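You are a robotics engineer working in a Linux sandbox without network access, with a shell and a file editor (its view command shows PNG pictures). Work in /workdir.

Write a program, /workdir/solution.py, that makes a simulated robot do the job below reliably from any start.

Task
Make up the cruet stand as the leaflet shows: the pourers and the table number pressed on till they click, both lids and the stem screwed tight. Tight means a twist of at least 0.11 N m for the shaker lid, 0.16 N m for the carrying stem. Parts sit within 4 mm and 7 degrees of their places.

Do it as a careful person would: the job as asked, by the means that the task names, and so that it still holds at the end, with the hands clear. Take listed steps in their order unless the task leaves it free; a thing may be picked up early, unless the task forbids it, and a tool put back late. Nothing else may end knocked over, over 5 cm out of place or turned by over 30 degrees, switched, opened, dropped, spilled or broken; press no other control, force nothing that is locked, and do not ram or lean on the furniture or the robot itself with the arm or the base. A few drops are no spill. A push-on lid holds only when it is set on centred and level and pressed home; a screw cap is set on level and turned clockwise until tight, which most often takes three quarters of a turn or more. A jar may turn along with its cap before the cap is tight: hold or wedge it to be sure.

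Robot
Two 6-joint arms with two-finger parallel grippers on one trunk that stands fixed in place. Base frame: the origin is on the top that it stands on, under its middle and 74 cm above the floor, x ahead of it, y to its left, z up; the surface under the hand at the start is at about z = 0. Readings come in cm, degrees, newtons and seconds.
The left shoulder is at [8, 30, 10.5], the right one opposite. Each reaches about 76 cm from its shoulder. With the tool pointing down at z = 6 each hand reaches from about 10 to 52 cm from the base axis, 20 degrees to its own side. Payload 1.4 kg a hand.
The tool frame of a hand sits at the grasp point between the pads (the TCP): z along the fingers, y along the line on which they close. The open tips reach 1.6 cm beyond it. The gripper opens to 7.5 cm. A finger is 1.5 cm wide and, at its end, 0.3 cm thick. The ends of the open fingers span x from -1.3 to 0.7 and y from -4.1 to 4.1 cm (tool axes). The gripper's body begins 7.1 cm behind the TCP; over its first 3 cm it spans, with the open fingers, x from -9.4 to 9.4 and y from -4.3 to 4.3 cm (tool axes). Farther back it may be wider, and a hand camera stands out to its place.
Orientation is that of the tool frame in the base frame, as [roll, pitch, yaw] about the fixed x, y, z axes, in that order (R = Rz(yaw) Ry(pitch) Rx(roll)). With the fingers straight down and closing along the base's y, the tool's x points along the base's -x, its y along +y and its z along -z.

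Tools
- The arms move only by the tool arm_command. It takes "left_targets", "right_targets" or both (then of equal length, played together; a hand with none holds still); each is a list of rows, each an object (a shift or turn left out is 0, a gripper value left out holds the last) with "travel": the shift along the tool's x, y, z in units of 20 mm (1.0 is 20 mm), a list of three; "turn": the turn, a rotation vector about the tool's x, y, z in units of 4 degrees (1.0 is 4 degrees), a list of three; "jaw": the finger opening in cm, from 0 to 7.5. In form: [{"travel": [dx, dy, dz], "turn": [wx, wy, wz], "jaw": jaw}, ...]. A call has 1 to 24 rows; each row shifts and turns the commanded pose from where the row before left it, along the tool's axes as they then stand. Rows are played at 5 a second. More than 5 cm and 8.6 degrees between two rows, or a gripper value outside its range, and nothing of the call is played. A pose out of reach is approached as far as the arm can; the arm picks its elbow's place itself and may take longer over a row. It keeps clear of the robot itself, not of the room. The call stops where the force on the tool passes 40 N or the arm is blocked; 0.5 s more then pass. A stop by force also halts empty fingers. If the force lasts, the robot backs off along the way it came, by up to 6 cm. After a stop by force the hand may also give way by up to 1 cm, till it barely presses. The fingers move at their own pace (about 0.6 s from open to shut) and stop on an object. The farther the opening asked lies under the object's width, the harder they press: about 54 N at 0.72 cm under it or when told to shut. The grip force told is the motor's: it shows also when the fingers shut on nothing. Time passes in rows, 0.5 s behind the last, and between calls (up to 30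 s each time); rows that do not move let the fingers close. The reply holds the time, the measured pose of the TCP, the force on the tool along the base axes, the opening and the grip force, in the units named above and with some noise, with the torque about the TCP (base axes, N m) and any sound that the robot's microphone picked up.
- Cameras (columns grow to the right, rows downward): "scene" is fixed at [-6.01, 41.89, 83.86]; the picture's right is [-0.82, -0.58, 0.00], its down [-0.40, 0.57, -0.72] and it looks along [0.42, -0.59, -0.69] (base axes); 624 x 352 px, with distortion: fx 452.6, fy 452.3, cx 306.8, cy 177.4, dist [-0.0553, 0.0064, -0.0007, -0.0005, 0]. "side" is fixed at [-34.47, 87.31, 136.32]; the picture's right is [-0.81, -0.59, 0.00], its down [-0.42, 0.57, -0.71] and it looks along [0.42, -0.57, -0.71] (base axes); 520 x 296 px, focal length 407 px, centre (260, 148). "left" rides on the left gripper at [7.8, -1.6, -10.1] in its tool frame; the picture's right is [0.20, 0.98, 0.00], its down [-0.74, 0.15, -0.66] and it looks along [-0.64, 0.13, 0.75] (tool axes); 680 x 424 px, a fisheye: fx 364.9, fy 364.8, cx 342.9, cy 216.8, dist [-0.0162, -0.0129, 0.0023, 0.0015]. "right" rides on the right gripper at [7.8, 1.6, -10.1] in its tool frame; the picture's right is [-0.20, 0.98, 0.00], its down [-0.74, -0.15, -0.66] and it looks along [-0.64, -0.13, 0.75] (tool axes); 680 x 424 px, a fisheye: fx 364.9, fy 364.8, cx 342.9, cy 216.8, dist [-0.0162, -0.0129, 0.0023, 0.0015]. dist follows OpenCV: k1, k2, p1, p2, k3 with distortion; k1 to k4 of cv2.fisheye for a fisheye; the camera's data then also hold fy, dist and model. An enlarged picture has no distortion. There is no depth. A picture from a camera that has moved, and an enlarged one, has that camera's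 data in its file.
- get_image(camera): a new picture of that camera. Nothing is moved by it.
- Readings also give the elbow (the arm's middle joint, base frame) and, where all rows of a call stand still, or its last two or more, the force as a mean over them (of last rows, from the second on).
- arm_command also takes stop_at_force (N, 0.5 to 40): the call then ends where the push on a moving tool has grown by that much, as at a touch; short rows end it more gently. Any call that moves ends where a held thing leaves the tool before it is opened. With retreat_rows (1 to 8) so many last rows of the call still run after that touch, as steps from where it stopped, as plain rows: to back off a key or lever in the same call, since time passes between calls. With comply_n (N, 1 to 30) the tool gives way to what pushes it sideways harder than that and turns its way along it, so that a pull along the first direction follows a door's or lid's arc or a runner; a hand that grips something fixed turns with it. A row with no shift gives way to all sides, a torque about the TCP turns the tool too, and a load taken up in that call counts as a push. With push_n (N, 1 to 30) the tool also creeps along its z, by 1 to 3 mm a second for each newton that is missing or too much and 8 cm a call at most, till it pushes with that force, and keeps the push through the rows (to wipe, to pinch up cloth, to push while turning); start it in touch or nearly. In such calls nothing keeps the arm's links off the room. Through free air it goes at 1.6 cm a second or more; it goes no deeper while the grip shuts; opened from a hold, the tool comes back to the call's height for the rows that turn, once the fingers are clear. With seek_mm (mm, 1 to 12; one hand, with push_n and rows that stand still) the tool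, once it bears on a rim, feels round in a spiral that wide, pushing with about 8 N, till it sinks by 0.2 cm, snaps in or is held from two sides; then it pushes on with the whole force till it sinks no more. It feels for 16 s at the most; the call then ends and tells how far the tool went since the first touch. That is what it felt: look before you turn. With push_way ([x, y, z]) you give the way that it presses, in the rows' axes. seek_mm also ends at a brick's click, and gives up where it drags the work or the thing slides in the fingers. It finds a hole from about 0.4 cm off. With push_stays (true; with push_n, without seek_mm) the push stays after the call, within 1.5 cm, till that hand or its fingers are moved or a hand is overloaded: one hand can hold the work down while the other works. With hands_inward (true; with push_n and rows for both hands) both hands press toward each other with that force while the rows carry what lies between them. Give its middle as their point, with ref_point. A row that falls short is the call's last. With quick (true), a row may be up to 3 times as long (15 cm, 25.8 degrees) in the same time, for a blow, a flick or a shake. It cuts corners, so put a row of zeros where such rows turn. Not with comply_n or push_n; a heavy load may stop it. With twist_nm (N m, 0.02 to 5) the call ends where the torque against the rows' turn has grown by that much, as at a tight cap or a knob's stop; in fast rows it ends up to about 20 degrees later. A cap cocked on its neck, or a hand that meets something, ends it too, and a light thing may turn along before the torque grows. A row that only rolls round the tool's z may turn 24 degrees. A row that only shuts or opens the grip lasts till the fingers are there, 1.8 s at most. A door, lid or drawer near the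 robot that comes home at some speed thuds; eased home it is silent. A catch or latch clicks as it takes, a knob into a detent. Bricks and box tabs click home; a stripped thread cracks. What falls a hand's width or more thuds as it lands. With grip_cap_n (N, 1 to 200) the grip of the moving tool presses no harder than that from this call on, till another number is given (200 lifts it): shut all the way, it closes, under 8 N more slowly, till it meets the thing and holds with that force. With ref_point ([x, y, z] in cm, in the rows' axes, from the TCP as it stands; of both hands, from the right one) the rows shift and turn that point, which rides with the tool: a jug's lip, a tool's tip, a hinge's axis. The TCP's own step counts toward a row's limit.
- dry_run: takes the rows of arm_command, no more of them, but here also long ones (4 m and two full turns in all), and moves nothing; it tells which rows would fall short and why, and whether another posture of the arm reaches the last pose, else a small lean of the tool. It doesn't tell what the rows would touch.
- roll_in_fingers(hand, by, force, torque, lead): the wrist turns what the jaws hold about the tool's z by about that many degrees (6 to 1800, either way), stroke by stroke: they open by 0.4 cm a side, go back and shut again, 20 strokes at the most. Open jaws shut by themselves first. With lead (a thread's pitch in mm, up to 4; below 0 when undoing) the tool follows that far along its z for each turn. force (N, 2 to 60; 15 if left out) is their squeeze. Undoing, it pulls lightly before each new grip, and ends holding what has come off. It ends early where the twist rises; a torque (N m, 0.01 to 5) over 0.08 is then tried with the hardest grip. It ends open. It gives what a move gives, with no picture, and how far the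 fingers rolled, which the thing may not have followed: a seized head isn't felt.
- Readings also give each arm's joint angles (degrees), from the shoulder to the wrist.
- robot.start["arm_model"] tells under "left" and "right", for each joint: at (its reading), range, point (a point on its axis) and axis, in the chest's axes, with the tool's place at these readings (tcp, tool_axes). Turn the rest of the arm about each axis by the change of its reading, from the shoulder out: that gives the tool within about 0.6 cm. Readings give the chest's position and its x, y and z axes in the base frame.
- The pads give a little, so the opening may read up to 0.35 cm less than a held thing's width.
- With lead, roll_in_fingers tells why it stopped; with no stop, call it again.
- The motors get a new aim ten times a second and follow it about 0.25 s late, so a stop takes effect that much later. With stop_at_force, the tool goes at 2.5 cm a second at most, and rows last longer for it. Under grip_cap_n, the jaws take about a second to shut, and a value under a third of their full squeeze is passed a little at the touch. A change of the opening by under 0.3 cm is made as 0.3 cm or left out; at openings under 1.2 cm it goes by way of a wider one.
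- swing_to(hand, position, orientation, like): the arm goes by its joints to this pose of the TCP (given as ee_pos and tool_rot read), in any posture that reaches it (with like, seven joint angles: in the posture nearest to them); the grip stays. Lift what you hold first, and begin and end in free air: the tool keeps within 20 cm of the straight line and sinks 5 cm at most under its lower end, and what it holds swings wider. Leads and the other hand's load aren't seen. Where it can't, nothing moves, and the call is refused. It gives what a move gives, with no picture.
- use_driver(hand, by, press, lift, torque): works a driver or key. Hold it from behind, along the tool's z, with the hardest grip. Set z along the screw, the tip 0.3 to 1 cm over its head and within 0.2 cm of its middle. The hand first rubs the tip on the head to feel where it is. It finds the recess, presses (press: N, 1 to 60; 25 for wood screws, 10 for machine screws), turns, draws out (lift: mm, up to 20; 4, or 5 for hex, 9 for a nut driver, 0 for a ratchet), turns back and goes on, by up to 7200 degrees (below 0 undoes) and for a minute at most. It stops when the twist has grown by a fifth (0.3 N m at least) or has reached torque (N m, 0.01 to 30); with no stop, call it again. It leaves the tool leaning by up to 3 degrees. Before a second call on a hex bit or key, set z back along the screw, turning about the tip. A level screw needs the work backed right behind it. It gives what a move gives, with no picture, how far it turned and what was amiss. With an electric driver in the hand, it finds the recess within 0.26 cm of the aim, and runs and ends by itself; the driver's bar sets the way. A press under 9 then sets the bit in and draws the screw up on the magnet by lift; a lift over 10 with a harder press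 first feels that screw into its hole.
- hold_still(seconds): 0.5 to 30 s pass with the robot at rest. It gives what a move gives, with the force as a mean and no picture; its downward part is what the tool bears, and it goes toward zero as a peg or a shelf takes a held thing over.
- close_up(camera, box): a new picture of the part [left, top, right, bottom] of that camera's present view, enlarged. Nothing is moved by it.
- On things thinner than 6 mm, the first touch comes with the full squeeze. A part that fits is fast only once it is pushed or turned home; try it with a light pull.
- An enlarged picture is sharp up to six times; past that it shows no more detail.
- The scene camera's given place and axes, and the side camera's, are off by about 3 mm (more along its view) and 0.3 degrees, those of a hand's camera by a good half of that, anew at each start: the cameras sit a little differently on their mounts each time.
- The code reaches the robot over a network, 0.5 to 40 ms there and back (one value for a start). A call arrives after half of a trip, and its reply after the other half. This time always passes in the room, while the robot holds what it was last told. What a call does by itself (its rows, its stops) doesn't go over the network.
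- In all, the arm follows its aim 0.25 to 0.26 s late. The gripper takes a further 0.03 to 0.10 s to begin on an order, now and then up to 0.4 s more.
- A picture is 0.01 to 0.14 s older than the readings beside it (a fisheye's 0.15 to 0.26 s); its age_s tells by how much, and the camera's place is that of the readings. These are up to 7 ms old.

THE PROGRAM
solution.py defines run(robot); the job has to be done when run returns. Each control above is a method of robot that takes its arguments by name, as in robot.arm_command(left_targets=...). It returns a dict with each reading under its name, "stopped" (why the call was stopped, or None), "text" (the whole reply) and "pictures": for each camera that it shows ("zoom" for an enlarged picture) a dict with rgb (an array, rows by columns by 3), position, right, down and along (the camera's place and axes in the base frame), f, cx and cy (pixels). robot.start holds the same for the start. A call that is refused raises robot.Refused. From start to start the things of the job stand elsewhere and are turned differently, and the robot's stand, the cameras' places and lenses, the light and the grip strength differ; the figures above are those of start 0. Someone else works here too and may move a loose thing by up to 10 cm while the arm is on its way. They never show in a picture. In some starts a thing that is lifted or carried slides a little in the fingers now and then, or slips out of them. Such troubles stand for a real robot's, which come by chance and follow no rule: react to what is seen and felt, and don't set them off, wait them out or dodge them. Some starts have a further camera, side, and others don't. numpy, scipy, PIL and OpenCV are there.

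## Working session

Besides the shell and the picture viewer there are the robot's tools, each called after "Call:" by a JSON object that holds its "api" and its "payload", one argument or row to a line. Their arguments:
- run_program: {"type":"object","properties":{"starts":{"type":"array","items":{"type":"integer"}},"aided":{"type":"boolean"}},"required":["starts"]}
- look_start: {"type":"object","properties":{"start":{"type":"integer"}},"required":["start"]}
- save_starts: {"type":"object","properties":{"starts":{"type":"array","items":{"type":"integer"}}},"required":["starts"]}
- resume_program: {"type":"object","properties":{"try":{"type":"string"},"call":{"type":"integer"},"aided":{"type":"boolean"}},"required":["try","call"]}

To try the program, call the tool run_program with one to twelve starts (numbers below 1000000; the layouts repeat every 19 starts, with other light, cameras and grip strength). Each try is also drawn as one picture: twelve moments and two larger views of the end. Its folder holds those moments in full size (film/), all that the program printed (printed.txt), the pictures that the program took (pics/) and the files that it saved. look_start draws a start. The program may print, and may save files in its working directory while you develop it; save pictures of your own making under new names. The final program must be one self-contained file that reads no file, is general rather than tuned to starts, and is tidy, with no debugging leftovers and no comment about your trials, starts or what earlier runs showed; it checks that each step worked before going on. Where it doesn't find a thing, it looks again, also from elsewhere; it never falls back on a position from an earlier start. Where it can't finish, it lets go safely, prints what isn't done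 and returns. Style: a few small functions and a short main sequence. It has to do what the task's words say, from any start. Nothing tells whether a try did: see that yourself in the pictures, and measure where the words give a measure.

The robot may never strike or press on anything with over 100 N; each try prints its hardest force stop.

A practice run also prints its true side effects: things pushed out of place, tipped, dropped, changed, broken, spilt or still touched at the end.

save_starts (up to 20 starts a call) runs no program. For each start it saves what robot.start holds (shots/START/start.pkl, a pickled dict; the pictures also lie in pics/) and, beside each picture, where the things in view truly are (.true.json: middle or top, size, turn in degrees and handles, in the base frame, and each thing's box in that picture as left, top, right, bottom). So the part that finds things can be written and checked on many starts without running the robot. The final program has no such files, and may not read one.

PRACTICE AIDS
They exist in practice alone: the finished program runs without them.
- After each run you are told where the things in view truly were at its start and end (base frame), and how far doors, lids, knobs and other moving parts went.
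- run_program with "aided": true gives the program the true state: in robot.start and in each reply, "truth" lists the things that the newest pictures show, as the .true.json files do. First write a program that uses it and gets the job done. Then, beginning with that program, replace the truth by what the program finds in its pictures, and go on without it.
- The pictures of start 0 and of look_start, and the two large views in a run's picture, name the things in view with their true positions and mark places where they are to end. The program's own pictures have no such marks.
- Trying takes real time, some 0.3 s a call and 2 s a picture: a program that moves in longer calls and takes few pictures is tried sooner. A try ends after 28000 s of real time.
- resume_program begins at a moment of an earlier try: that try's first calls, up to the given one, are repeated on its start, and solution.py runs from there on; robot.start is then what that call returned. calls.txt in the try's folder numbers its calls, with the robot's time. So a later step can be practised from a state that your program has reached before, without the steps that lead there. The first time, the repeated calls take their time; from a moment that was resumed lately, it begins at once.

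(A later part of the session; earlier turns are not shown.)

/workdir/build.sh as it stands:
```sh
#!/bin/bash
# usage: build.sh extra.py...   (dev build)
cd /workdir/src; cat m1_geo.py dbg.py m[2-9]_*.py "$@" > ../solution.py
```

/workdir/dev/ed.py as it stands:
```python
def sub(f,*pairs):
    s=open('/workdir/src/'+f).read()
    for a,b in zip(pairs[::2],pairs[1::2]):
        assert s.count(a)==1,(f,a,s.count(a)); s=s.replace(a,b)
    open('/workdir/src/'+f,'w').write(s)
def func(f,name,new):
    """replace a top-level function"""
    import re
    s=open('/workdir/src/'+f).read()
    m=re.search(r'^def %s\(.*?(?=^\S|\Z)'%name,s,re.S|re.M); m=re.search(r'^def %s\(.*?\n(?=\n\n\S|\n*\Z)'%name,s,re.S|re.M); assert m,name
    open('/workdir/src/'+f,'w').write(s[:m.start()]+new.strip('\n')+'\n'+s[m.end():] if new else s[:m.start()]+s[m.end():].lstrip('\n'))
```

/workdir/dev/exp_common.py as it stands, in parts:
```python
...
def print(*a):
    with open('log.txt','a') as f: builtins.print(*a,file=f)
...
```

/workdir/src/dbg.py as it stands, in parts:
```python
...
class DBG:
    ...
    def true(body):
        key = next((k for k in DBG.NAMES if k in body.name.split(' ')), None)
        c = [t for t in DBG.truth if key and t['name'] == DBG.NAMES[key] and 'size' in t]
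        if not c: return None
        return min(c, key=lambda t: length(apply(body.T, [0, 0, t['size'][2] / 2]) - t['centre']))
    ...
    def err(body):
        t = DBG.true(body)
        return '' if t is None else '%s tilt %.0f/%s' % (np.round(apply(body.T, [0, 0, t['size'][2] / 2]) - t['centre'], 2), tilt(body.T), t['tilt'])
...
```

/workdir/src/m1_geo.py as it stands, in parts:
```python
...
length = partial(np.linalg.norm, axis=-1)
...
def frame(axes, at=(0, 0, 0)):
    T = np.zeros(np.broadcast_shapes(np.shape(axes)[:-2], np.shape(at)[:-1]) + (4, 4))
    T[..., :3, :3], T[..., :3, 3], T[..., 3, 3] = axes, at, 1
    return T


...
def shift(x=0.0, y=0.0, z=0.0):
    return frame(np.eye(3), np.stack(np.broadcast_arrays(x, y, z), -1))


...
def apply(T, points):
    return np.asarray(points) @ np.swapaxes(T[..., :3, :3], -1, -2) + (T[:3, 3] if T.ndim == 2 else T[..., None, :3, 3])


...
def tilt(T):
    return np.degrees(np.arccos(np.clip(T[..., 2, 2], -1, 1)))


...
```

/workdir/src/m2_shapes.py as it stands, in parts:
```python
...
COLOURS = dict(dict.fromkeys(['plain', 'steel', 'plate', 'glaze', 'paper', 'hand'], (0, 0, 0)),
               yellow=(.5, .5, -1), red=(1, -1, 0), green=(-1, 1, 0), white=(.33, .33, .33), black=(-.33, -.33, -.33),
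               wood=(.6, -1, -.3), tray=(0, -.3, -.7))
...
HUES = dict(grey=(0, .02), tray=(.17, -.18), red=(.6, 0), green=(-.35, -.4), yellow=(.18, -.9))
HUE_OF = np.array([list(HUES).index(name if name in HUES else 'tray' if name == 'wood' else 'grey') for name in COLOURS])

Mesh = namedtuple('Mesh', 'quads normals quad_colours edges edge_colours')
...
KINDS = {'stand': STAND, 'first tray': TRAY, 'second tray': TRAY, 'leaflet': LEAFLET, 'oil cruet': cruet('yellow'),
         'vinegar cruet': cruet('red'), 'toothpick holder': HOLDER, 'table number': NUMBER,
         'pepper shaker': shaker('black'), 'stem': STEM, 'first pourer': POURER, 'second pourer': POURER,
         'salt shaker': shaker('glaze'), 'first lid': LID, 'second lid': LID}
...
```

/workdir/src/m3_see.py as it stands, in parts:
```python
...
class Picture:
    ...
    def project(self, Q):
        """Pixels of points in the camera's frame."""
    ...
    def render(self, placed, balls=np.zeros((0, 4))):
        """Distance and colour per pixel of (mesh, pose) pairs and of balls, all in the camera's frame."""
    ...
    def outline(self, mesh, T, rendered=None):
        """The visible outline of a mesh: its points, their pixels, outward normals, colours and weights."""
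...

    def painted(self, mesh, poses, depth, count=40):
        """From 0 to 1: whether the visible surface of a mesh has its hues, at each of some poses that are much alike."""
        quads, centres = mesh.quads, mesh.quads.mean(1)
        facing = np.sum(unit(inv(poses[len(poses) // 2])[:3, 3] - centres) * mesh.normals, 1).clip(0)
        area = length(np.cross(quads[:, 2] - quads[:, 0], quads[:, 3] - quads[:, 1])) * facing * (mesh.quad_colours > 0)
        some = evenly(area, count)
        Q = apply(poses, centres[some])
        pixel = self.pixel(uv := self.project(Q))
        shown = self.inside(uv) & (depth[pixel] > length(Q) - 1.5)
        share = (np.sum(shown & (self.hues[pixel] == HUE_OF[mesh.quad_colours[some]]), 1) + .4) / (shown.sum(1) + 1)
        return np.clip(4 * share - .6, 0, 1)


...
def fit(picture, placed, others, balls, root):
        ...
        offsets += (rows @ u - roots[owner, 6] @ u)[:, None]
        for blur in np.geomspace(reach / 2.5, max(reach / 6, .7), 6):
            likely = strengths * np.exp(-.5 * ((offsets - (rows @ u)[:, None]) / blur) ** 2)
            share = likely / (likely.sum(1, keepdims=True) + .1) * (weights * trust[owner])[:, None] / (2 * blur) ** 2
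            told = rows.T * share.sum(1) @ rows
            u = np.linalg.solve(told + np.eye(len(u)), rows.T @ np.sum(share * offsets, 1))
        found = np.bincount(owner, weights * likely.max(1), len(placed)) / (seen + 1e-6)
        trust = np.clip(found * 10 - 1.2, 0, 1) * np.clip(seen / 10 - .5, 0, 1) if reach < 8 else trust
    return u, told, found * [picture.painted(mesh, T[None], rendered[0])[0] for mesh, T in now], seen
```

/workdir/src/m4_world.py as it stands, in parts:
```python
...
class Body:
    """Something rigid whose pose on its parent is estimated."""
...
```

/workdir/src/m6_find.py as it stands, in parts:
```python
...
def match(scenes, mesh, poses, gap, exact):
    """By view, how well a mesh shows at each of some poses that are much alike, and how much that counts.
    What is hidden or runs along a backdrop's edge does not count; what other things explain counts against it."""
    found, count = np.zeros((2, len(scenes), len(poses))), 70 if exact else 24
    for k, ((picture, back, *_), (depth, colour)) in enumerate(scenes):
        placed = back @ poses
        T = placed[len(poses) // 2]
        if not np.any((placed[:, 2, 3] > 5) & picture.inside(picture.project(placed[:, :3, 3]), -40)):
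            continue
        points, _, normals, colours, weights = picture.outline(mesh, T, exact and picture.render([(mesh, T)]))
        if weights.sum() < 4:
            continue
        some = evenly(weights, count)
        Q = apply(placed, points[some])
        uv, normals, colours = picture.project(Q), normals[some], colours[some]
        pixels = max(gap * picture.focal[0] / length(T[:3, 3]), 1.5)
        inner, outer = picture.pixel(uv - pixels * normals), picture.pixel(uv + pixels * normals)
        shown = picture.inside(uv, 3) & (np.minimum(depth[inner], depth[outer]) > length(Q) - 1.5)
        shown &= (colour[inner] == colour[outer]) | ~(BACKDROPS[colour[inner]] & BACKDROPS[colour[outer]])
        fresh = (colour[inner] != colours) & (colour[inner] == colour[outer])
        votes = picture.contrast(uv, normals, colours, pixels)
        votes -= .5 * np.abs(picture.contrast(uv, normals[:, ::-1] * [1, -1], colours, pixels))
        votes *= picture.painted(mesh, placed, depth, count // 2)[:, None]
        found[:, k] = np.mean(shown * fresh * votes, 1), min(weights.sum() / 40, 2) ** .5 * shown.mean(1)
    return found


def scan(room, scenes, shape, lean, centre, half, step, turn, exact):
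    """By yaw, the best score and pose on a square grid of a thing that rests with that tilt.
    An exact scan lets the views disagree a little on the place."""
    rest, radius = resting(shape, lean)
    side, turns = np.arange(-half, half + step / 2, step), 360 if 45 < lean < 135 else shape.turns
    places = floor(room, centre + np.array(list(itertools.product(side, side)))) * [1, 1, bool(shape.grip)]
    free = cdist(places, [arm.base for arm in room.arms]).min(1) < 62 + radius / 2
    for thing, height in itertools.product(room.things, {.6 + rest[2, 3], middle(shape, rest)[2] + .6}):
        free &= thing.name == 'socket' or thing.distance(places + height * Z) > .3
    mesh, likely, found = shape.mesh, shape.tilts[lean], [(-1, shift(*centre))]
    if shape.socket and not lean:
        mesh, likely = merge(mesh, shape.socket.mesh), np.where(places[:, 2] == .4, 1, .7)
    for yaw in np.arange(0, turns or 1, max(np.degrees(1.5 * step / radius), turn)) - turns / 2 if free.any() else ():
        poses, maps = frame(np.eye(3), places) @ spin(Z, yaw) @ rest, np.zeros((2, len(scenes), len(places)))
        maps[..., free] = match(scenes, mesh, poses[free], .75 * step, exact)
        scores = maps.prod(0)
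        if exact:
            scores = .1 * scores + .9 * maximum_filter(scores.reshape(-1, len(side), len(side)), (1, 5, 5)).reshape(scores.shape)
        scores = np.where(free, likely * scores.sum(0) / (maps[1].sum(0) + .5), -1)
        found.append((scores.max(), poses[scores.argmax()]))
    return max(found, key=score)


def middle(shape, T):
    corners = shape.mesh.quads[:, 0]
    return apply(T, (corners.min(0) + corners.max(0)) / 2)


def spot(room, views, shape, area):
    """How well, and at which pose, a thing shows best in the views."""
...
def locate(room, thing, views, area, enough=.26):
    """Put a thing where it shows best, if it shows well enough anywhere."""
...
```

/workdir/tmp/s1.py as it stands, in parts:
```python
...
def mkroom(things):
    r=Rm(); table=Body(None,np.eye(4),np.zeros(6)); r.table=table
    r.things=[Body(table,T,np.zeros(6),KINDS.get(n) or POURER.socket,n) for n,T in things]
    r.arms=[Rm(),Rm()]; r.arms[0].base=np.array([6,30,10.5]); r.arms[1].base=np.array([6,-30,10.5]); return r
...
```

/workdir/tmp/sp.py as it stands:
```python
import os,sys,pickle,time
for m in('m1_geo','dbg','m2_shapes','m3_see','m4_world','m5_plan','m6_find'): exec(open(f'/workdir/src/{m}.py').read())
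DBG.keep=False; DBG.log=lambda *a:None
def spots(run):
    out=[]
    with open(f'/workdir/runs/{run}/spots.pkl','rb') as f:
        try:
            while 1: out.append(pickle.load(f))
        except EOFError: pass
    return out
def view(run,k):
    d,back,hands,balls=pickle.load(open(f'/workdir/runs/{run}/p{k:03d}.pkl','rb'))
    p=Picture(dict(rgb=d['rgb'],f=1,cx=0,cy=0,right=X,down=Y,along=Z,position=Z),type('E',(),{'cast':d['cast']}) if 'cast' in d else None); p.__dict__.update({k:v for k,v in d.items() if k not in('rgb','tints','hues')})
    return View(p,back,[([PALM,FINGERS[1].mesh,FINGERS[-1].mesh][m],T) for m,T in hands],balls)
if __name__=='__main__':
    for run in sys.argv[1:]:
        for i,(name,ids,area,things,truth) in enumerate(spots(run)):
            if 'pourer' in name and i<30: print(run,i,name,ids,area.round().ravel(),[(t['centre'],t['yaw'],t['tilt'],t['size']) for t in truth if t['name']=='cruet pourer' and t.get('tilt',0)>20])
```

```bash
cd /workdir; cat tmp/s1.py; grep -h located runs/020_start85/log.txt runs/020_start82/log.txt | cut -c1-140
```

```text
exec(open('sp.py').read().split("if __name__")[0])
class Rm: pass
def mkroom(things):
    r=Rm(); table=Body(None,np.eye(4),np.zeros(6)); r.table=table
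    r.things=[Body(table,T,np.zeros(6),KINDS.get(n) or POURER.socket,n) for n,T in things]
    r.arms=[Rm(),Rm()]; r.arms[0].base=np.array([6,30,10.5]); r.arms[1].base=np.array([6,-30,10.5]); return r
if __name__=='__main__':
    run='015_start41'; name,ids,area,things,truth=spots(run)[18]
    room=mkroom(things); views=[view(run,k) for k in ids]
    scenes = [(view, view.picture.render([(thing.shape.mesh, view.back @ thing.T) for thing in room.things] + view.hands, view.balls)) for view in views]
    rest,radius=resting(POURER,90); side=np.arange(-3,3.01,.2); places=np.c_[np.array(list(itertools.product(side,side)))+[18.9,8],np.zeros(len(side)**2)]
    for yaw in range(0,360,30):
        poses=frame(np.eye(3),places)@spin(Z,yaw)@rest; out=[]
        for gap in .42,.2,.1:
            s=match(scenes,POURER.mesh,poses,gap); out+=[round(s.max(),2),places[s.argmax(),:2].round(1)]
        s=match(scenes,POURER.mesh,poses,.1,True)
        print(yaw,*out,round(s.max(),2))
    poses=frame(np.eye(3),places); print([round(match(scenes,POURER.mesh,poses,gap).max(),2) for gap in (.42,.2,.1)])
[5|6] located stand 0.56/0.17 [0.11 0.22 0.  ] tilt 0/0 yaw -1 -90.0
[16|38] located first tray 0.77/0.53 [-0.28  0.24 -0.  ] tilt 0/0 yaw -2 -90.0
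[16|38] located second tray 0.53/0.33 [-0.08  0.33 -0.  ] tilt 0/0 yaw -2 -90.0
[16|38] located leaflet 0.50/0.42 [ 55.25 -31.45   0.06] yaw -1 None
[16|38] located oil cruet 0.57/0.22 [ 0.78 -0.25  0.  ] tilt 0/0 yaw 0 -90.0
[16|38] located vinegar cruet 0.45/0.21 [0.78 0.25 0.  ] tilt 0/0 yaw 0 -90.0
[16|38] located toothpick holder 0.51/0.00 [ 0.7   0.52 -0.  ] tilt 0/0 yaw 0 -90.0
[16|38] located table number 0.57/0.55 [-0.25 37.91  1.6 ] tilt 0/105 yaw -120 -25.0
[16|38] located pepper shaker 0.66/0.23 [-0.35 -0.04  0.  ] tilt 0/0 yaw 0 -90.0
[16|38] located stem 0.54/0.29 [-0.47 -0.08 -0.05] tilt 0/0 yaw 0 -90.0
[16|38] located first pourer 0.59/0.53 [ 0.37 -0.23 -0.05] tilt 90/90 axis 105 -74.0
[16|38] located second pourer 0.53/0.36 [ 0.75  0.08 -0.1 ] tilt 0/0 yaw 0 -90.0
[16|38] located salt shaker 0.68/0.23 [-0.06 -0.31  0.  ] tilt 0/0 yaw 0 -105.0
[16|38] located first lid 0.40/0.39 [-0.18  0.2  -0.05] tilt 0/0 yaw 0 -90.0
[16|38] located second lid 0.39/0.38 [22.81 -1.32 -0.05] tilt 0/0 yaw 0 -90.0
[21|74] located first pourer 0.57/0.00 [ 0.3  -0.06 -0.05] tilt 90/90 axis 105 -74.0
[39|106] located table number 0.08/0.07 [-6.66 36.64  0.  ] tilt 105/105 axis -90 -25.0
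[48|127] located table number 0.10/0.09 [ 7.4  27.52  1.2 ] tilt 0/105 yaw 45 -25.0
[58|151] located table number 0.25/0.19 [-2.62  1.59  0.  ] tilt 105/105 axis -135 -25.0
[61|151] located first pourer 0.46/0.25 [ 0.02 -0.33 -0.05] tilt 90/90 axis 90 -169.0
[66|188] located first pourer 0.51/0.14 [-0.06 -0.52 -0.05] tilt 90/90 axis 105 -169.0
[96|241] located table number 0.09/0.09 [ 7.39 28.99  1.2 ] tilt 0/105 yaw -60 -25.0
[105|258] located table number 0.12/0.11 [-0.87 36.48  0.  ] tilt 105/105 axis -90 -25.0
[115|282] located table number 0.22/0.19 [-2.49  0.69  0.  ] tilt 105/105 axis -120 -25.0
[268|564] located table number 0.09/0.09 [ 6.81 26.69  1.2 ] tilt 0/105 yaw -165 -25.0
[277|582] located table number 0.11/0.10 [-0.5  36.48  0.  ] tilt 105/105 axis -90 -25.0
[287|606] located table number 0.25/0.18 [-2.52  0.93  0.  ] tilt 105/105 axis -135 -25.0
[329|691] located table number 0.27/0.13 [-1.02 36.01  0.  ] tilt 105/105 axis -60 -25.0
[338|710] located table number 0.16/0.10 [-0.13 36.48  0.  ] tilt 105/105 axis -90 -25.0
[348|740] located table number 0.24/0.12 [-2.74  1.22  0.  ] tilt 105/105 axis -135 -25.0
[409|845] located table number 0.11/0.08 [-0.28 44.75  0.  ] tilt 105/105 axis 0 -25.0
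[418|870] located table number 0.12/0.11 [-0.81 36.35  0.  ] tilt 105/105 axis -90 -25.0
[428|897] located table number 0.21/0.14 [-3.24  1.07  0.  ] tilt 105/105 axis -135 -25.0
[433|933] located first pourer 0.54/0.00 [-0.55 -0.47  0.05] tilt 90/90 axis 90 180.0
[485|997] located table number 0.12/0.08 [-0.39 36.6   0.  ] tilt 105/105 axis 0 -25.0
[494|1016] located table number 0.15/0.14 [ 4.53 28.79  1.2 ] tilt 0/105 yaw -105 -25.0
[504|1043] located table number 0.26/0.15 [-2.99  1.22  0.  ] tilt 105/105 axis -135 -25.0
[550|1136] located table number 0.12/0.09 [-0.4  58.43  0.  ] tilt 105/105 axis 90 -25.0
[559|1156] located table number 0.12/0.11 [-0.81 36.37  0.  ] tilt 105/105 axis -90 -25.0
[569|1183] located table number 0.20/0.19 [-2.19 -2.01  0.  ] tilt 105/105 axis 30 -25.0
[618|1268] located table number 0.10/0.07 [-1.02 36.25  0.  ] tilt 105/105 axis -90 -25.0
[627|1288] located table number 0.13/0.10 [-1.05 36.35  0.  ] tilt 105/105 axis -90 -25.0
[637|1311] located table number 0.24/0.14 [-2.49  1.22  0.  ] tilt 105/105 axis -135 -25.0
[805|1595] located table number 0.14/0.10 [ 4.5  29.11  1.2 ] tilt 0/105 yaw 75 -25.0
[814|1614] located table number 0.13/0.11 [-0.94 36.21  0.  ] tilt 105/105 axis -90 -25.0
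[824|1639] located table number 0.20/0.18 [-2.19 -2.26  0.  ] tilt 105/105 axis 30 -25.0
[844|1692] located second lid 0.40/0.00 [22.27  4.32 -0.05] tilt 0/0 yaw 0 -91.0
[853|1706] located second lid 0.43/0.23 [22.13  3.83 -0.05] tilt 0/0 yaw 0 -91.0
[875|1733] located table number 0.09/0.08 [-1.16 40.27  0.  ] tilt 105/105 axis 15 -20.0
[885|1752] located table number 0.14/0.12 [ 4.03 32.45  1.2 ] tilt 0/105 yaw -120 -20.0
[895|1777] located table number 0.30/0.20 [-1.28 -1.03  0.  ] tilt 105/105 axis 15 -20.0
[917|1833] located second lid 0.30/0.21 [24.    3.92 -0.05] tilt 0/0 yaw 0 -91.0
[926|1848] located second lid 0.27/0.26 [24.1   3.54 -0.05] tilt 0/0 yaw 0 -91.0
[936|1863] located second lid 0.43/0.31 [-0.66 -0.36 -0.05] tilt 0/0 yaw 0 -91.0
[1164|2215] located table number 0.09/0.08 [ -3.22 -12.94  -0.1 ] tilt 105/97 axis -165 -7.0
[1174|2234] located table number 0.42/0.24 [-0.27 -0.31 -0.1 ] tilt 105/97 axis -90 -7.0
[1216|2307] located table number 0.39/0.00 [-0.51 -0.6  -0.1 ] tilt 105/97 axis -90 -7.0
[1225|2324] located table number 0.46/0.00 [-0.51 -0.63 -0.1 ] tilt 105/97 axis -90 -7.0
[5|6] located stand 0.58/0.00 [-0.95 -0.21  0.  ] tilt 0/0 yaw -1 -90.0
[16|33] located first tray 0.67/0.63 [-0.38 -0.46  0.  ] tilt 0/0 yaw 1 -90.0
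[16|33] located second tray 0.63/0.00 [-0.68  0.02  0.  ] tilt 0/0 yaw 1 -90.0
[16|33] located leaflet 0.49/0.42 [ 54.6  -23.73   0.06] yaw 2 None
[16|33] located oil cruet 0.51/0.26 [-0.31  0.04  0.  ] tilt 0/0 yaw 0 -90.0
[16|33] located vinegar cruet 0.51/0.22 [-0.31 -0.2   0.  ] tilt 0/0 yaw 0 -90.0
[16|33] located toothpick holder 0.63/0.00 [-0.46 -0.12 -0.  ] tilt 0/0 yaw 0 -90.0
[16|33] located table number 0.62/0.00 [-0.36 -0.2   0.  ] tilt 105/105 axis 105 -166.0
[16|33] located pepper shaker 0.63/0.22 [-0.68  0.04  0.  ] tilt 0/0 yaw 0 -90.0
[16|33] located stem 0.56/0.20 [-0.78  0.13 -0.05] tilt 0/0 yaw 0 -90.0
[16|33] located first pourer 0.58/0.54 [-0.39 -0.12 -0.1 ] tilt 0/0 yaw 0 -90.0
[16|33] located second pourer 0.54/0.40 [-0.39 -0.15 -0.1 ] tilt 0/0 yaw 0 -90.0
[16|33] located salt shaker 0.65/0.26 [-0.45 -0.18  0.  ] tilt 0/0 yaw 0 -90.0
[16|33] located first lid 0.39/0.39 [-0.51  0.17 -0.05] tilt 0/0 yaw 0 -90.0
[16|33] located second lid 0.39/0.33 [22.65  4.85 -0.05] tilt 0/0 yaw 0 -90.0
[21|68] located table number 0.64/0.00 [-0.35 -0.26  0.  ] tilt 105/105 axis 105 -166.0
[579|940] located second lid 0.27/0.23 [17.27 20.65 -0.05] tilt 0/0 yaw 0 -70.0
[588|953] located second lid 0.26/0.25 [15.02 16.06 -0.05] tilt 0/0 yaw 0 -70.0
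[598|970] located second lid 0.37/0.31 [-1.36 -0.43 -0.05] tilt 0/0 yaw 0 -70.0
[601|970] located table number 0.35/0.00 [-1.65 -0.59  0.  ] tilt 105/105 axis 120 -156.0
[610|994] located table number 0.53/0.28 [-0.68 -0.43  0.  ] tilt 105/105 axis 105 -156.0
[906|1452] located table number 0.46/0.23 [-0.98 -0.75  0.  ] tilt 105/105 axis 105 -156.0
[940|1530] located table number 0.67/0.00 [-0.81  0.23  0.  ] tilt 105/105 axis 150 -117.0
```

```bash
cd /workdir; for d in runs/014_* runs/015_* runs/019_* runs/020_*; do grep -h "located table number\|located first lid\|located second lid" $d/log.txt | head -3 | cut -c1-120 | sed "s|^|${d#runs/} |"; done | awk '{print $1,$4,$5,$6,$(NF-4),$(NF-3)}' | column -c 200
```

```text
bash: column: command not found
grep: runs/014_start19/log.txt: No such file or directory
grep: runs/014_start22/log.txt: No such file or directory
grep: runs/014_start29/log.txt: No such file or directory
grep: runs/014_start31/log.txt: No such file or directory
grep: runs/014_start33/log.txt: No such file or directory
grep: runs/014_start34/log.txt: No such file or directory
grep: runs/014_start36/log.txt: No such file or directory
grep: runs/014_start37/log.txt: No such file or directory
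```

```bash
cd /workdir/tmp; cat sp.py | head -30; cat > n5.py <<'EOF'
exec(open('s1.py').read().split("if __name__=='__main__':\n    run=")[0])
run,i=sys.argv[1],int(sys.argv[2])
name,ids,area,things,truth=spots(run)[i]; DBG.truth=truth
room=mkroom(things); views=[view(run,k) for k in ids]
shape=KINDS[name]
q,T=spot(room,views,shape,area)
scenes = [(v, v.picture.render([(thing.shape.mesh, v.back @ thing.T) for thing in room.things] + v.hands, v.balls)) for v in views]
rows=[]
seen=[]
for q,T in DBG.best:
    m=middle(shape,T)
    if any(length(m-s)<3 for s in seen): continue
    seen.append(m)
    side=np.arange(-.5,.51,.25); off=np.array([[x,y,0] for x in side for y in side])
    poses=frame(np.eye(3),off)@T
    maps=match(scenes,shape.mesh,poses,.15,True)
    b=Body(room.table,T,np.zeros(6),shape,name)
    print('%.2f'%q,m.round(1),'tilt %.0f'%tilt(T),DBG.err(b),'\n   votes',maps[0].max(1).round(2),'\n   count',maps[1].mean(1).round(2))
    tiles=[]
    for v,R in scenes:
        uv=v.picture.project(apply(v.back,m))
        im=(255*(v.picture.rgb[:,:,::-1]/255)**.7).astype(np.uint8).copy()
        pts=v.picture.outline(shape.mesh,v.back@T)[1]
        half=max(6*v.picture.focal[0]/length(apply(v.back,m)),10); s=150/(2*half)
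        M=np.array([[s,0,75-s*uv[0]],[0,s,75-s*uv[1]]])
        im=cv2.warpAffine(im,M,(150,150),flags=cv2.INTER_CUBIC)
        for x in pts: 
            x=s*(x-uv)+75
            if np.all(np.abs(x)<1e3): cv2.circle(im,tuple(np.rint(x*16).astype(int).tolist()),8,(255,255,0),-1,cv2.LINE_AA,4)
        tiles.append(im)
    rows.append(np.hstack(tiles))
    if len(rows)==4: break
cv2.imwrite('a.png',np.vstack(rows))
EOF
export OMP_NUM_THREADS=1 OPENBLAS_NUM_THREADS=1; (cd ..; ./build.sh); python3 n5.py 020_start85 7
```

```text
import os,sys,pickle,time
for m in('m1_geo','dbg','m2_shapes','m3_see','m4_world','m5_plan','m6_find'): exec(open(f'/workdir/src/{m}.py').read())
DBG.keep=False; DBG.log=lambda *a:None
def spots(run):
    out=[]
    with open(f'/workdir/runs/{run}/spots.pkl','rb') as f:
        try:
            while 1: out.append(pickle.load(f))
        except EOFError: pass
    return out
def view(run,k):
    d,back,hands,balls=pickle.load(open(f'/workdir/runs/{run}/p{k:03d}.pkl','rb'))
    p=Picture(dict(rgb=d['rgb'],f=1,cx=0,cy=0,right=X,down=Y,along=Z,position=Z),type('E',(),{'cast':d['cast']}) if 'cast' in d else None); p.__dict__.update({k:v for k,v in d.items() if k not in('rgb','tints','hues')})
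    return View(p,back,[([PALM,FINGERS[1].mesh,FINGERS[-1].mesh][m],T) for m,T in hands],balls)
if __name__=='__main__':
    for run in sys.argv[1:]:
        for i,(name,ids,area,things,truth) in enumerate(spots(run)):
            if 'pourer' in name and i<30: print(run,i,name,ids,area.round().ravel(),[(t['centre'],t['yaw'],t['tilt'],t['size']) for t in truth if t['name']=='cruet pourer' and t.get('tilt',0)>20])
0.55 [50.8 -6.1  2.9] tilt 0 [-0.37 38.03  1.6 ] tilt 0/105 
   votes [0.2  0.   0.   0.   0.28 0.29 0.24] 
   count [0.08 0.   0.   0.   0.05 0.03 0.05]
0.52 [ 51.1 -44.5   1.3] tilt 105 [-0.11 -0.42  0.  ] tilt 105/105 
   votes [0.48 0.62 0.66 0.37 0.63 0.62 0.  ] 
   count [0.43 0.59 0.77 0.42 0.71 0.77 0.  ]
0.14 [ 49.2 -41.2   2.9] tilt 0 [-1.98  2.86  1.6 ] tilt 0/105 
   votes [0.13 0.13 0.14 0.   0.27 0.23 0.  ] 
   count [0.37 0.68 0.92 0.33 0.77 0.84 0.  ]
```

View /workdir/tmp/a.png

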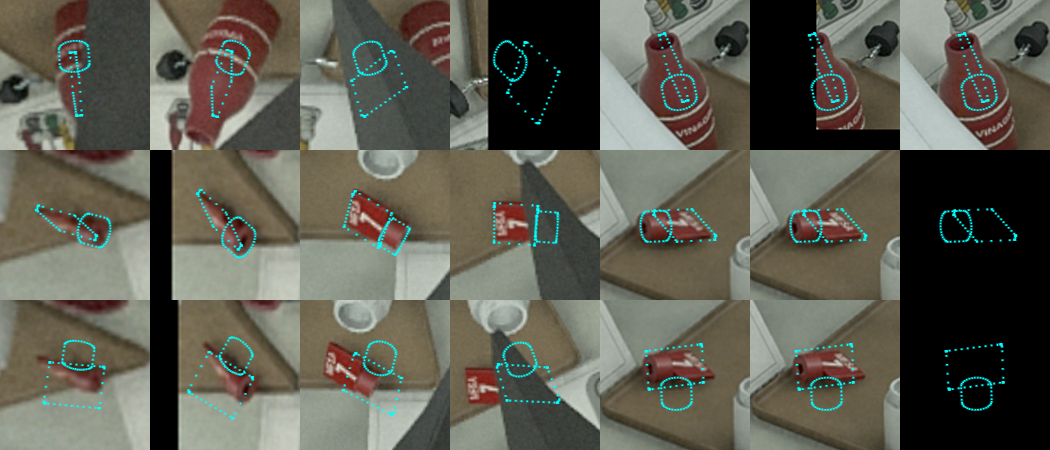

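```bash
cd /workdir; cat > /tmp/e.py <<'EOF'
exec(open('/workdir/dev/ed.py').read())
sub('m6_find.py',"""        scores = maps.prod(0)
        if exact:
            scores = .1 * scores + .9 * maximum_filter(scores.reshape(-1, len(side), len(side)), (1, 5, 5)).reshape(scores.shape)
        scores = np.where(free, likely * scores.sum(0) / (maps[1].sum(0) + .5), -1)
""","""        maps[0] *= maps[1]
        if exact:
            maps = .1 * maps + .9 * maximum_filter(maps.reshape(-1, len(side), len(side)), (1, 5, 5)).reshape(maps.shape)
        scores = np.where(free, likely * maps[0].sum(0) / (maps[1].sum(0) + .5), -1)
""")
EOF
python3 /tmp/e.py; cd tmp; export OMP_NUM_THREADS=1 OPENBLAS_NUM_THREADS=1; python3 n5.py 020_start85 7 & python3 n5.py 020_start82 14 ; wait; sleep 1;  python3 n5.py 020_start82 14 >/dev/null
```

```text
0.34 [ 33.3 -16.1   1.8] tilt 180 [ 4.81 26.9   0.44] tilt 180/0 
   votes [0.57 0.61 0.49 0.   0.55 0.52 0.54] 
   count [0.7  0.68 0.94 0.   0.74 0.79 0.72]
0.33 [ 27.6 -50.6   1.3] tilt 0 [-0.86  0.39 -0.05] tilt 0/0 
   votes [0.   0.   0.38 0.38 0.41 0.37 0.  ] 
   count [0.   0.   0.86 0.91 0.69 0.74 0.  ]
0.24 [57.2  0.3  0.9] tilt 0 [28.67 43.33 -0.45] tilt 0/0 
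   votes [0.06 0.   0.18 0.   0.39 0.   0.41] 
   count [0.61 0.   0.35 0.   0.71 0.   0.7 ]
0.49 [ 51.1 -44.5   1.3] tilt 105 [-0.11 -0.42  0.  ] tilt 105/105 
   votes [0.48 0.62 0.66 0.37 0.63 0.62 0.  ] 
   count [0.43 0.59 0.77 0.42 0.71 0.77 0.  ]
0.17 [50.8 -6.1  2.9] tilt 0 [-0.37 38.03  1.6 ] tilt 0/105 
   votes [0.2  0.   0.   0.   0.28 0.29 0.24] 
   count [0.08 0.   0.   0.   0.05 0.03 0.05]
0.14 [ 49.  -41.2   2.9] tilt 0 [-2.21  2.86  1.6 ] tilt 0/105 
   votes [0.12 0.08 0.15 0.   0.26 0.25 0.  ] 
   count [0.39 0.63 0.89 0.35 0.76 0.83 0.  ]
```

View /workdir/tmp/a.png

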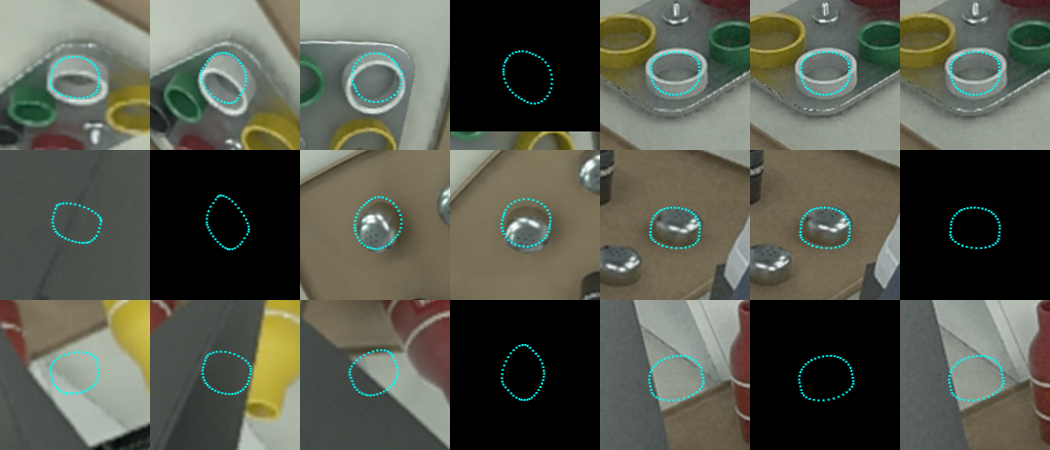

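```bash
cd /workdir; cat > /tmp/e.py <<'EOF'
exec(open('/workdir/dev/ed.py').read())
sub('m2_shapes.py',"""HUE_OF = np.array([list(HUES).index(name if name in HUES else 'tray' if name == 'wood' else 'grey') for name in COLOURS])""",
"""HUE_OF = np.array([list(HUES).index(name if name in HUES else 'tray' if name == 'wood' else 'grey')
                   for name in [*COLOURS, 'table']])""")
sub('m3_see.py','''    def painted(self, mesh, poses, depth, count=40):
        """From 0 to 1: whether the visible surface of a mesh has its hues, at each of some poses that are much alike."""
        quads, centres = mesh.quads, mesh.quads.mean(1)''','''    def painted(self, mesh, poses, rendered, count=40):
        """At each of some poses that are much alike, from 0 to 1: whether the visible surface of a mesh has its hues,
        and how much of it has them where what is rendered has not."""
        (depth, colour), quads, centres = rendered, mesh.quads, mesh.quads.mean(1)''',
'''        share = (np.sum(shown & (self.hues[pixel] == HUE_OF[mesh.quad_colours[some]]), 1) + .4) / (shown.sum(1) + 1)
        return np.clip(4 * share - .6, 0, 1)
''','''        right = shown & (self.hues[pixel] == HUE_OF[mesh.quad_colours[some]])
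        share = (right.sum(1) + .4) / (shown.sum(1) + 1)
        return np.clip(4 * share - .6, 0, 1), np.mean(right & (self.hues[pixel] != HUE_OF[colour[pixel]]), 1)
''',"picture.painted(mesh, T[None], rendered[0])[0] for","picture.painted(mesh, T[None], rendered)[0][0] for")
sub('m6_find.py',"""        votes *= picture.painted(mesh, placed, depth, count // 2)[:, None]
        found[:, k] = np.mean(shown * fresh * votes, 1), min(weights.sum() / 40, 2) ** .5 * shown.mean(1)
""","""        painted, novel = picture.painted(mesh, placed, (depth, colour), count // 2)
        found[0, k] = painted * (.85 * np.mean(shown * fresh * votes, 1) + .3 * novel)
        found[1, k] = min(weights.sum() / 40, 2) ** .5 * shown.mean(1)
""","""    mesh, likely, found = shape.mesh, shape.tilts[lean], [(-1, shift(*centre))]
""","""    mesh, likely, found = shape.mesh, shape.tilts[lean] * np.where(places[:, 2] == .9, .7, 1), [(-1, shift(*centre))]
""")
EOF
python3 /tmp/e.py; cd tmp; export OMP_NUM_THREADS=1 OPENBLAS_NUM_THREADS=1; A=0,1,2,3,4,5,6,7,8,9,10,11,12,13,14; (python3 s2.py 020_start82:$A 020_start88:$A 019_start57:$A > o1.txt 2>&1 &  python3 s2.py 020_start85:$A 020_start81:$A 019_start60:$A > o2.txt 2>&1; wait); cat o1.txt o2.txt | cut -c1-150
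```

```text
Still running in the background as job /tmp/bash_jobs.1000/b9cdc3e25a07 (pid 9421).
```

```bash
cd /workdir/tmp; cat o1.txt o2.txt | sed -E 's/ tilt / /; s/others//; s/start//' | cut -c1-130
```

```text
82 0 stand 0.54 [-0.95 -0.21  0.  ] 0/0 yaw -1 |   19s
82 1 first tray 0.69 [-0.68 -0.46  0.  ] 0/0 yaw 1 |  0.69U@55 0.68U@0 33s
82 2 second tray 0.69 [-0.98  0.02  0.  ] 0/0 yaw 1 |  0.49U@6 25s
82 3 leaflet 0.37  yaw 4 |  0.34U@6 3s
82 4 oil cruet 0.53 [-0.06  0.28  0.  ] 0/0 yaw 0 |  0.53U@0 0.22L@4 0.22L@4 11s
82 5 vinegar cruet 0.60 [-0.31 -0.2   0.  ] 0/0 yaw 0 |  0.29L@5 0.21L@40 0.17L@13 12s
82 6 toothpick holder 0.72 [-0.35 -0.   -0.  ] 0/0 yaw 0 |  0.72U@0 0.35L@3 0.34L@2 12s
82 7 table number 0.71 [-0.35 -0.2   0.  ] 105/105 ax 105 |  0.70L@0 0.52L@1 0.43U@3 26s
82 8 pepper shaker 0.72 [-0.68  0.04  0.  ] 0/0 yaw 0 |  0.67U@0 0.36L@1 0.33L@1 14s
82 9 stem 0.56 [-0.78  0.02 -0.05] 0/0 yaw 0 |  0.56U@0 0.19L@11 0.19L@11 14s
82 10 first pourer 0.66 [-0.28 -0.23 -0.1 ] 0/0 yaw 0 |  0.62U@11 0.51L@2 0.46L@10 15s
82 11 second pourer 0.62 [-0.39 -0.05 -0.1 ] 0/0 yaw 0 |  0.46L@2 0.38U@54 0.32L@56 14s
82 12 salt shaker 0.83 [-0.45 -0.18  0.  ] 0/0 yaw 0 |  0.46L@1 0.41L@2 0.25L@9 15s
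82 13 first lid 0.51 [-0.4   0.29 -0.05] 0/0 yaw 0 |  0.46U@8 0.34U@1 0.30U@8 3s
82 14 second lid 0.46 [-0.75  0.16 -0.05] 0/0 yaw 0 |  0.30U@1 3s
88 0 stand 0.45 [-0.31  0.52 -0.  ] 0/0 yaw 2 |  0.40U@0 19s
88 1 first tray 0.81 [-0.28  0.01  0.  ] 0/0 yaw 6 |  0.80U@0 0.76U@57 30s
88 2 second tray 0.76 [-0.37  0.02  0.  ] 0/0 yaw 1 |  0.53U@4 22s
88 3 leaflet 0.41  yaw -1 |  0.40U@2 4s
88 4 oil cruet 0.72 [-0.57  0.44  0.  ] 0/0 yaw 0 |  0.72U@0 0.23L@4 0.22L@4 12s
88 5 vinegar cruet 0.48 [-0.42  0.25  0.  ] 0/0 yaw 0 |  0.48U@0 0.22L@3 0.21L@3 13s
88 6 toothpick holder 0.64 [-0.64  0.14 -0.  ] 0/0 yaw 0 |  0.63U@0 0.25L@2 0.24L@2 13s
88 7 table number 0.72 [-0.48  0.28  0.  ] 105/105 ax -45 |  0.70L@0 0.39U@2 0.37U@2 20s
88 8 pepper shaker 0.70 [-0.65  0.15  0.  ] 0/0 yaw 0 |  0.27L@1 0.18L@13 0.14L@15 13s
88 9 stem 0.60 [-0.75  0.44 -0.05] 0/0 yaw 0 |  0.59U@0 0.21L@15 0.20L@15 12s
88 10 first pourer 0.69 [-0.62  0.23 -0.1 ] 0/0 yaw 0 |  0.46L@2 0.42L@26 0.35U@56 13s
88 11 second pourer 0.42 [-0.39  0.37 -0.05] 90/90 ax 60 |  0.35U@42 0.33L@41 0.32L@48 13s
88 12 salt shaker 0.77 [-0.7   0.24  0.  ] 0/0 yaw 0 |  0.38L@1 0.32L@1 0.24L@13 14s
88 13 first lid 0.56 [-0.6   0.25 -0.05] 0/0 yaw 0 |  0.54U@8 0.37U@1 0.36U@7 3s
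88 14 second lid 0.54 [-0.48  0.37 -0.05] 0/0 yaw 0 |  0.36U@1 3s
57 0 stand 0.53 [ 0.11 -0.21  0.  ] 0/0 yaw -1 |   22s
57 1 first tray 0.72 [ 0.52 -0.6   0.  ] 0/0 yaw 1 |  0.71U@0 0.61U@55 32s
57 2 second tray 0.61 [ 0.12 -0.38  0.  ] 0/0 yaw 3 |  0.46U@3 25s
57 3 leaflet 0.40  yaw 2 |  0.33U@4 3s
57 4 oil cruet 0.63 [-0.36 -0.61  0.  ] 0/0 yaw 0 |  0.62U@0 0.22L@3 0.20L@4 13s
57 5 vinegar cruet 0.45 [0.24 0.07 0.  ] 0/0 yaw 0 |  0.22L@3 0.19L@8 0.19L@4 14s
57 6 toothpick holder 0.70 [ 0.15 -0.4  -0.  ] 0/0 yaw 0 |  0.70U@0 0.32L@2 0.32L@2 13s
57 7 table number 0.57 [ 0.66 -0.3   0.  ] 105/105 ax 15 |  0.55L@0 0.30U@2 0.29U@3 21s
57 8 pepper shaker 0.62 [ 0.49 -0.43  0.  ] 0/0 yaw 0 |  0.35L@2 0.16L@9 12s
57 9 stem 0.49 [ 0.98 -0.42 -0.05] 0/0 yaw 0 |  0.48U@1 0.18L@18 0.17L@21 14s
57 10 first pourer 0.61 [ 0.1  -0.39 -0.1 ] 0/0 yaw 0 |  0.47L@20 0.47L@20 0.47L@2 15s
57 11 second pourer 0.47 [ 0.48 -0.21 -0.05] 90/90 ax -135 |  0.47L@0 0.47U@2 0.42U@40 16s
57 12 salt shaker 0.80 [ 0.4  -0.26  0.  ] 0/0 yaw 0 |  0.77U@0 0.46L@2 0.38L@1 17s
57 13 first lid 0.53 [ 0.31 -0.42 -0.05] 0/0 yaw 0 |  0.49U@8 0.37U@0 0.32U@8 4s
57 14 second lid 0.49 [ 0.89 -0.43 -0.05] 0/0 yaw 0 |  0.32U@0 3s
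85 0 stand 0.51 [0.53 0.1  0.  ] 0/0 yaw -1 |  0.49U@0 21s
85 1 first tray 0.81 [-0.28  0.24 -0.  ] 0/0 yaw -2 |  0.79U@0 0.61U@54 31s
85 2 second tray 0.61 [ 0.52  0.33 -0.  ] 0/0 yaw -2 |  0.43U@3 23s
85 3 leaflet 0.40  yaw 2 |  0.32U@16 3s
85 4 oil cruet 0.64 [ 0.66 -0.    0.  ] 0/0 yaw 0 |  0.26L@4 0.21L@4 0.21L@4 11s
85 5 vinegar cruet 0.44 [0.78 0.13 0.  ] 0/0 yaw 0 |  0.19L@3 0.18L@7 0.15L@3 12s
85 6 toothpick holder 0.55 [ 0.7   0.44 -0.  ] 0/0 yaw 0 |  0.55U@0 0.23L@2 0.23L@2 12s
85 7 table number 0.64 [-0.03 -0.42  0.  ] 105/105 ax -120 |  0.62L@0 0.30U@2 0.24U@2 24s
85 8 pepper shaker 0.73 [-0.23 -0.22  0.  ] 0/0 yaw 0 |  0.72U@0 0.36L@1 12s
85 9 stem 0.52 [-0.36 -0.52 -0.05] 0/0 yaw 0 |  0.51U@0 0.23U@21 0.20L@17 14s
85 10 first pourer 0.62 [ 0.75  0.08 -0.1 ] 0/0 yaw 0 |  0.48L@25 0.44L@2 0.40U@52 14s
85 11 second pourer 0.62 [ 0.75  0.08 -0.1 ] 0/0 yaw 0 |  0.44L@2 0.40U@52 0.34L@53 14s
85 12 salt shaker 0.81 [-0.06 -0.31  0.  ] 0/0 yaw 0 |  0.80U@0 0.79U@0 0.41L@1 15s
85 13 first lid 0.51 [-0.18  0.2  -0.05] 0/0 yaw 0 |  0.49U@8 0.35U@0 0.33U@8 3s
85 14 second lid 0.49 [-0.41  0.07 -0.05] 0/0 yaw 0 |  0.34U@0 0.33U@0 3s
81 0 stand 0.52 [ 0.11 -0.21  0.  ] 0/0 yaw -1 |   18s
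81 1 first tray 0.83 [ 0.32 -0.16 -0.  ] 0/0 yaw -2 |  0.81U@0 0.68U@55 30s
81 2 second tray 0.68 [-0.68 -0.57 -0.  ] 0/0 yaw -2 |  0.53U@5 0.42U@5 27s
81 3 leaflet 0.43  yaw 2 |  0.36U@5 3s
81 4 oil cruet 0.44 [-0.75  0.07  0.  ] 0/0 yaw 0 |  0.15L@4 0.14L@4 0.11L@8 13s
81 5 vinegar cruet 0.53 [-0.2   0.08  0.  ] 0/0 yaw 0 |  0.26L@4 0.21L@6 0.17L@3 14s
81 6 toothpick holder 0.67 [-0.8  -0.27 -0.  ] 0/0 yaw 0 |  0.67U@0 0.28L@2 0.27L@2 12s
81 7 table number 0.64 [ 0.27  0.06 -0.1 ] 105/98 ax 45 |  0.34U@3 0.33U@3 19s
81 8 pepper shaker 0.74 [ 0.12 -0.11  0.  ] 0/0 yaw 0 |  0.40L@2 0.18L@46 0.17L@46 14s
81 9 stem 0.56 [ 0.45 -0.21 -0.05] 0/0 yaw 0 |  0.55U@0 0.17L@11 0.13L@84 11s
81 10 first pourer 0.61 [ 0.   -0.16 -0.05] 90/90 ax -15 |  0.60L@0 0.58U@20 0.51U@3 14s
81 11 second pourer 0.58 [-0.66 -0.09 -0.1 ] 0/0 yaw 0 |  0.42U@54 0.42L@2 0.36L@53 13s
81 12 salt shaker 0.84 [ 0.17 -0.22  0.  ] 0/0 yaw 0 |  0.44L@1 0.44L@2 0.23L@9 14s
81 13 first lid 0.55 [ 0.22 -0.17 -0.05] 0/0 yaw 0 |  0.49U@8 0.36U@1 0.32U@8 3s
81 14 second lid 0.49 [ 0.19 -0.41 -0.05] 0/0 yaw 0 |  0.32U@1 3s
60 0 stand 0.36 [0.11 0.55 0.  ] 0/0 yaw -1 |  0.18U@6 0.18U@14 35s
60 1 first tray 0.80 [1.72 0.33 0.  ] 0/0 yaw 1 |  0.79U@58 0.78U@59 32s
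60 2 second tray 0.79 [ 1.52  0.51 -0.  ] 0/0 yaw -2 |  0.78U@0 0.46U@4 28s
60 3 leaflet 0.35  yaw -1 |  0.29U@8 3s
60 4 oil cruet 0.77 [1.36 0.77 0.  ] 0/0 yaw 0 |  0.33L@4 0.30L@7 0.22L@10 14s
60 5 vinegar cruet 0.61 [1.67 0.75 0.  ] 0/0 yaw 0 |  0.60U@0 0.26L@5 0.26L@5 16s
60 6 toothpick holder 0.59 [ 1.33  0.59 -0.  ] 0/0 yaw 0 |  0.53U@0 0.27L@2 0.25L@2 13s
60 7 table number 0.64 [1.61 0.55 0.  ] 105/105 ax -120 |  0.55L@0 0.41U@2 23s
60 8 pepper shaker 0.74 [1.12 0.08 0.  ] 0/0 yaw 0 |  0.74U@0 0.33L@2 0.32L@2 17s
60 9 stem 0.59 [ 1.03  0.13 -0.05] 0/0 yaw 0 |  0.58U@0 0.19L@15 0.16L@54 15s
60 10 first pourer 0.60 [ 1.49  0.51 -0.1 ] 0/0 yaw 0 |  0.43L@2 0.41L@33 0.41L@33 18s
60 11 second pourer 0.60 [ 1.49  0.51 -0.1 ] 0/0 yaw 0 |  0.43L@2 0.28L@56 0.26U@58 17s
60 12 salt shaker 0.73 [1.25 0.2  0.  ] 0/0 yaw 0 |  0.73U@0 0.34L@2 0.33L@2 16s
60 13 first lid 0.48 [ 1.39 -0.04 -0.05] 0/0 yaw 0 |  0.48U@8 0.31U@7 0.31U@1 3s
60 14 second lid 0.48 [ 1.52 -0.17 -0.05] 0/0 yaw 0 |  0.31U@1 3s
```

```bash
cd /workdir/tmp; cat > s3.py <<'EOF'
exec(open('s1.py').read().split("if __name__=='__main__':\n    run=")[0])
for run in sys.argv[1:]:
    sp=spots(run); name,ids,area,things,truth=sp[7]; DBG.truth=truth
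    room=mkroom(things); views=[view(run,k) for k in ids]; out=[]
    DBG.save=lambda *a:None; DBG.located=lambda *a:None
    for name in 'table number','pepper shaker','salt shaker','stem','first lid','second lid','first pourer','second pourer':
        b=Body(room.table,np.eye(4),np.zeros(6),KINDS[name],name)
        ok=locate(room,b,views,area)
        q,T=DBG.best[0]; t=DBG.true(b); e=length(apply(b.T,[0,0,t['size'][2]/2])-t['centre'])
        false=[a for a,B in DBG.best if (c:=copy(b)) and not setattr(c,'local',B) and (u:=DBG.true(c)) and length(apply(c.T,[0,0,u['size'][2]/2])-u['centre'])>4]
        out.append('%s %.2f/%.2f%s'%(name.split()[0][:3]+name.split()[-1][0],q,max(false+[0]),' !!%.0f,%d/%d'%(e,tilt(b.T),t['tilt']) if e>2 or abs(tilt(b.T)-t['tilt'])>30 else ''))
    print(run[9:],*out,flush=True)
EOF
export OMP_NUM_THREADS=1 OPENBLAS_NUM_THREADS=1; (python3 s3.py 020_start88 019_start57 020_start77 020_start78 020_start84 > o1.txt 2>&1 &  python3 s3.py 020_start81 020_start85 020_start87 020_start89 020_start91 > o2.txt 2>&1; wait); cat o1.txt o2.txt
```

```text
88 tabn 0.72/0.00 peps 0.70/0.18 sals 0.77/0.24 stes 0.60/0.19 firl 0.56/0.35 secl 0.54/0.35 firp 0.69/0.00 secp 0.42/0.10
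57 tabn 0.57/0.00 peps 0.62/0.16 sals 0.81/0.23 stes 0.49/0.18 firl 0.53/0.34 secl 0.49/0.34 firp 0.61/0.00 secp 0.47/0.00
77 tabn 0.82/0.00 peps 0.65/0.00 sals 0.79/0.22 stes 0.51/0.20 firl 0.54/0.36 secl 0.47/0.37 firp 0.62/0.00 secp 0.47/0.28
78 tabn 0.69/0.00 peps 0.69/0.13 sals 0.77/0.23 stes 0.56/0.18 firl 0.58/0.36 secl 0.55/0.40 firp 0.70/0.00 secp 0.69/0.00
84 tabn 0.68/0.00 peps 0.71/0.00 sals 0.84/0.23 stes 0.56/0.19 firl 0.54/0.35 secl 0.49/0.35 firp 0.69/0.00 secp 0.63/0.00
81 tabn 0.64/0.00 peps 0.74/0.18 sals 0.84/0.23 stes 0.56/0.16 firl 0.55/0.40 secl 0.49/0.40 firp 0.61/0.00 secp 0.58/0.00
85 tabn 0.64/0.19 peps 0.73/0.00 sals 0.81/0.00 stes 0.52/0.24 firl 0.51/0.33 secl 0.49/0.33 firp 0.62/0.00 secp 0.49/0.27
87 tabn 0.78/0.00 peps 0.70/0.00 sals 0.80/0.23 stes 0.53/0.18 firl 0.51/0.33 secl 0.45/0.33 firp 0.67/0.00 secp 0.50/0.20
89 tabn 0.79/0.00 peps 0.71/0.00 sals 0.62/0.24 stes 0.54/0.21 firl 0.52/0.40 secl 0.47/0.40 firp 0.65/0.00 secp 0.53/0.19
91 tabn 0.57/0.00 peps 0.69/0.00 sals 0.30/0.30 !!29,0/0 stes 0.54/0.20 firl 0.54/0.40 secl 0.40/0.40 !!57,0/0 firp 0.68/0.00 secp 0.18/0.18 !!37,0/0
```

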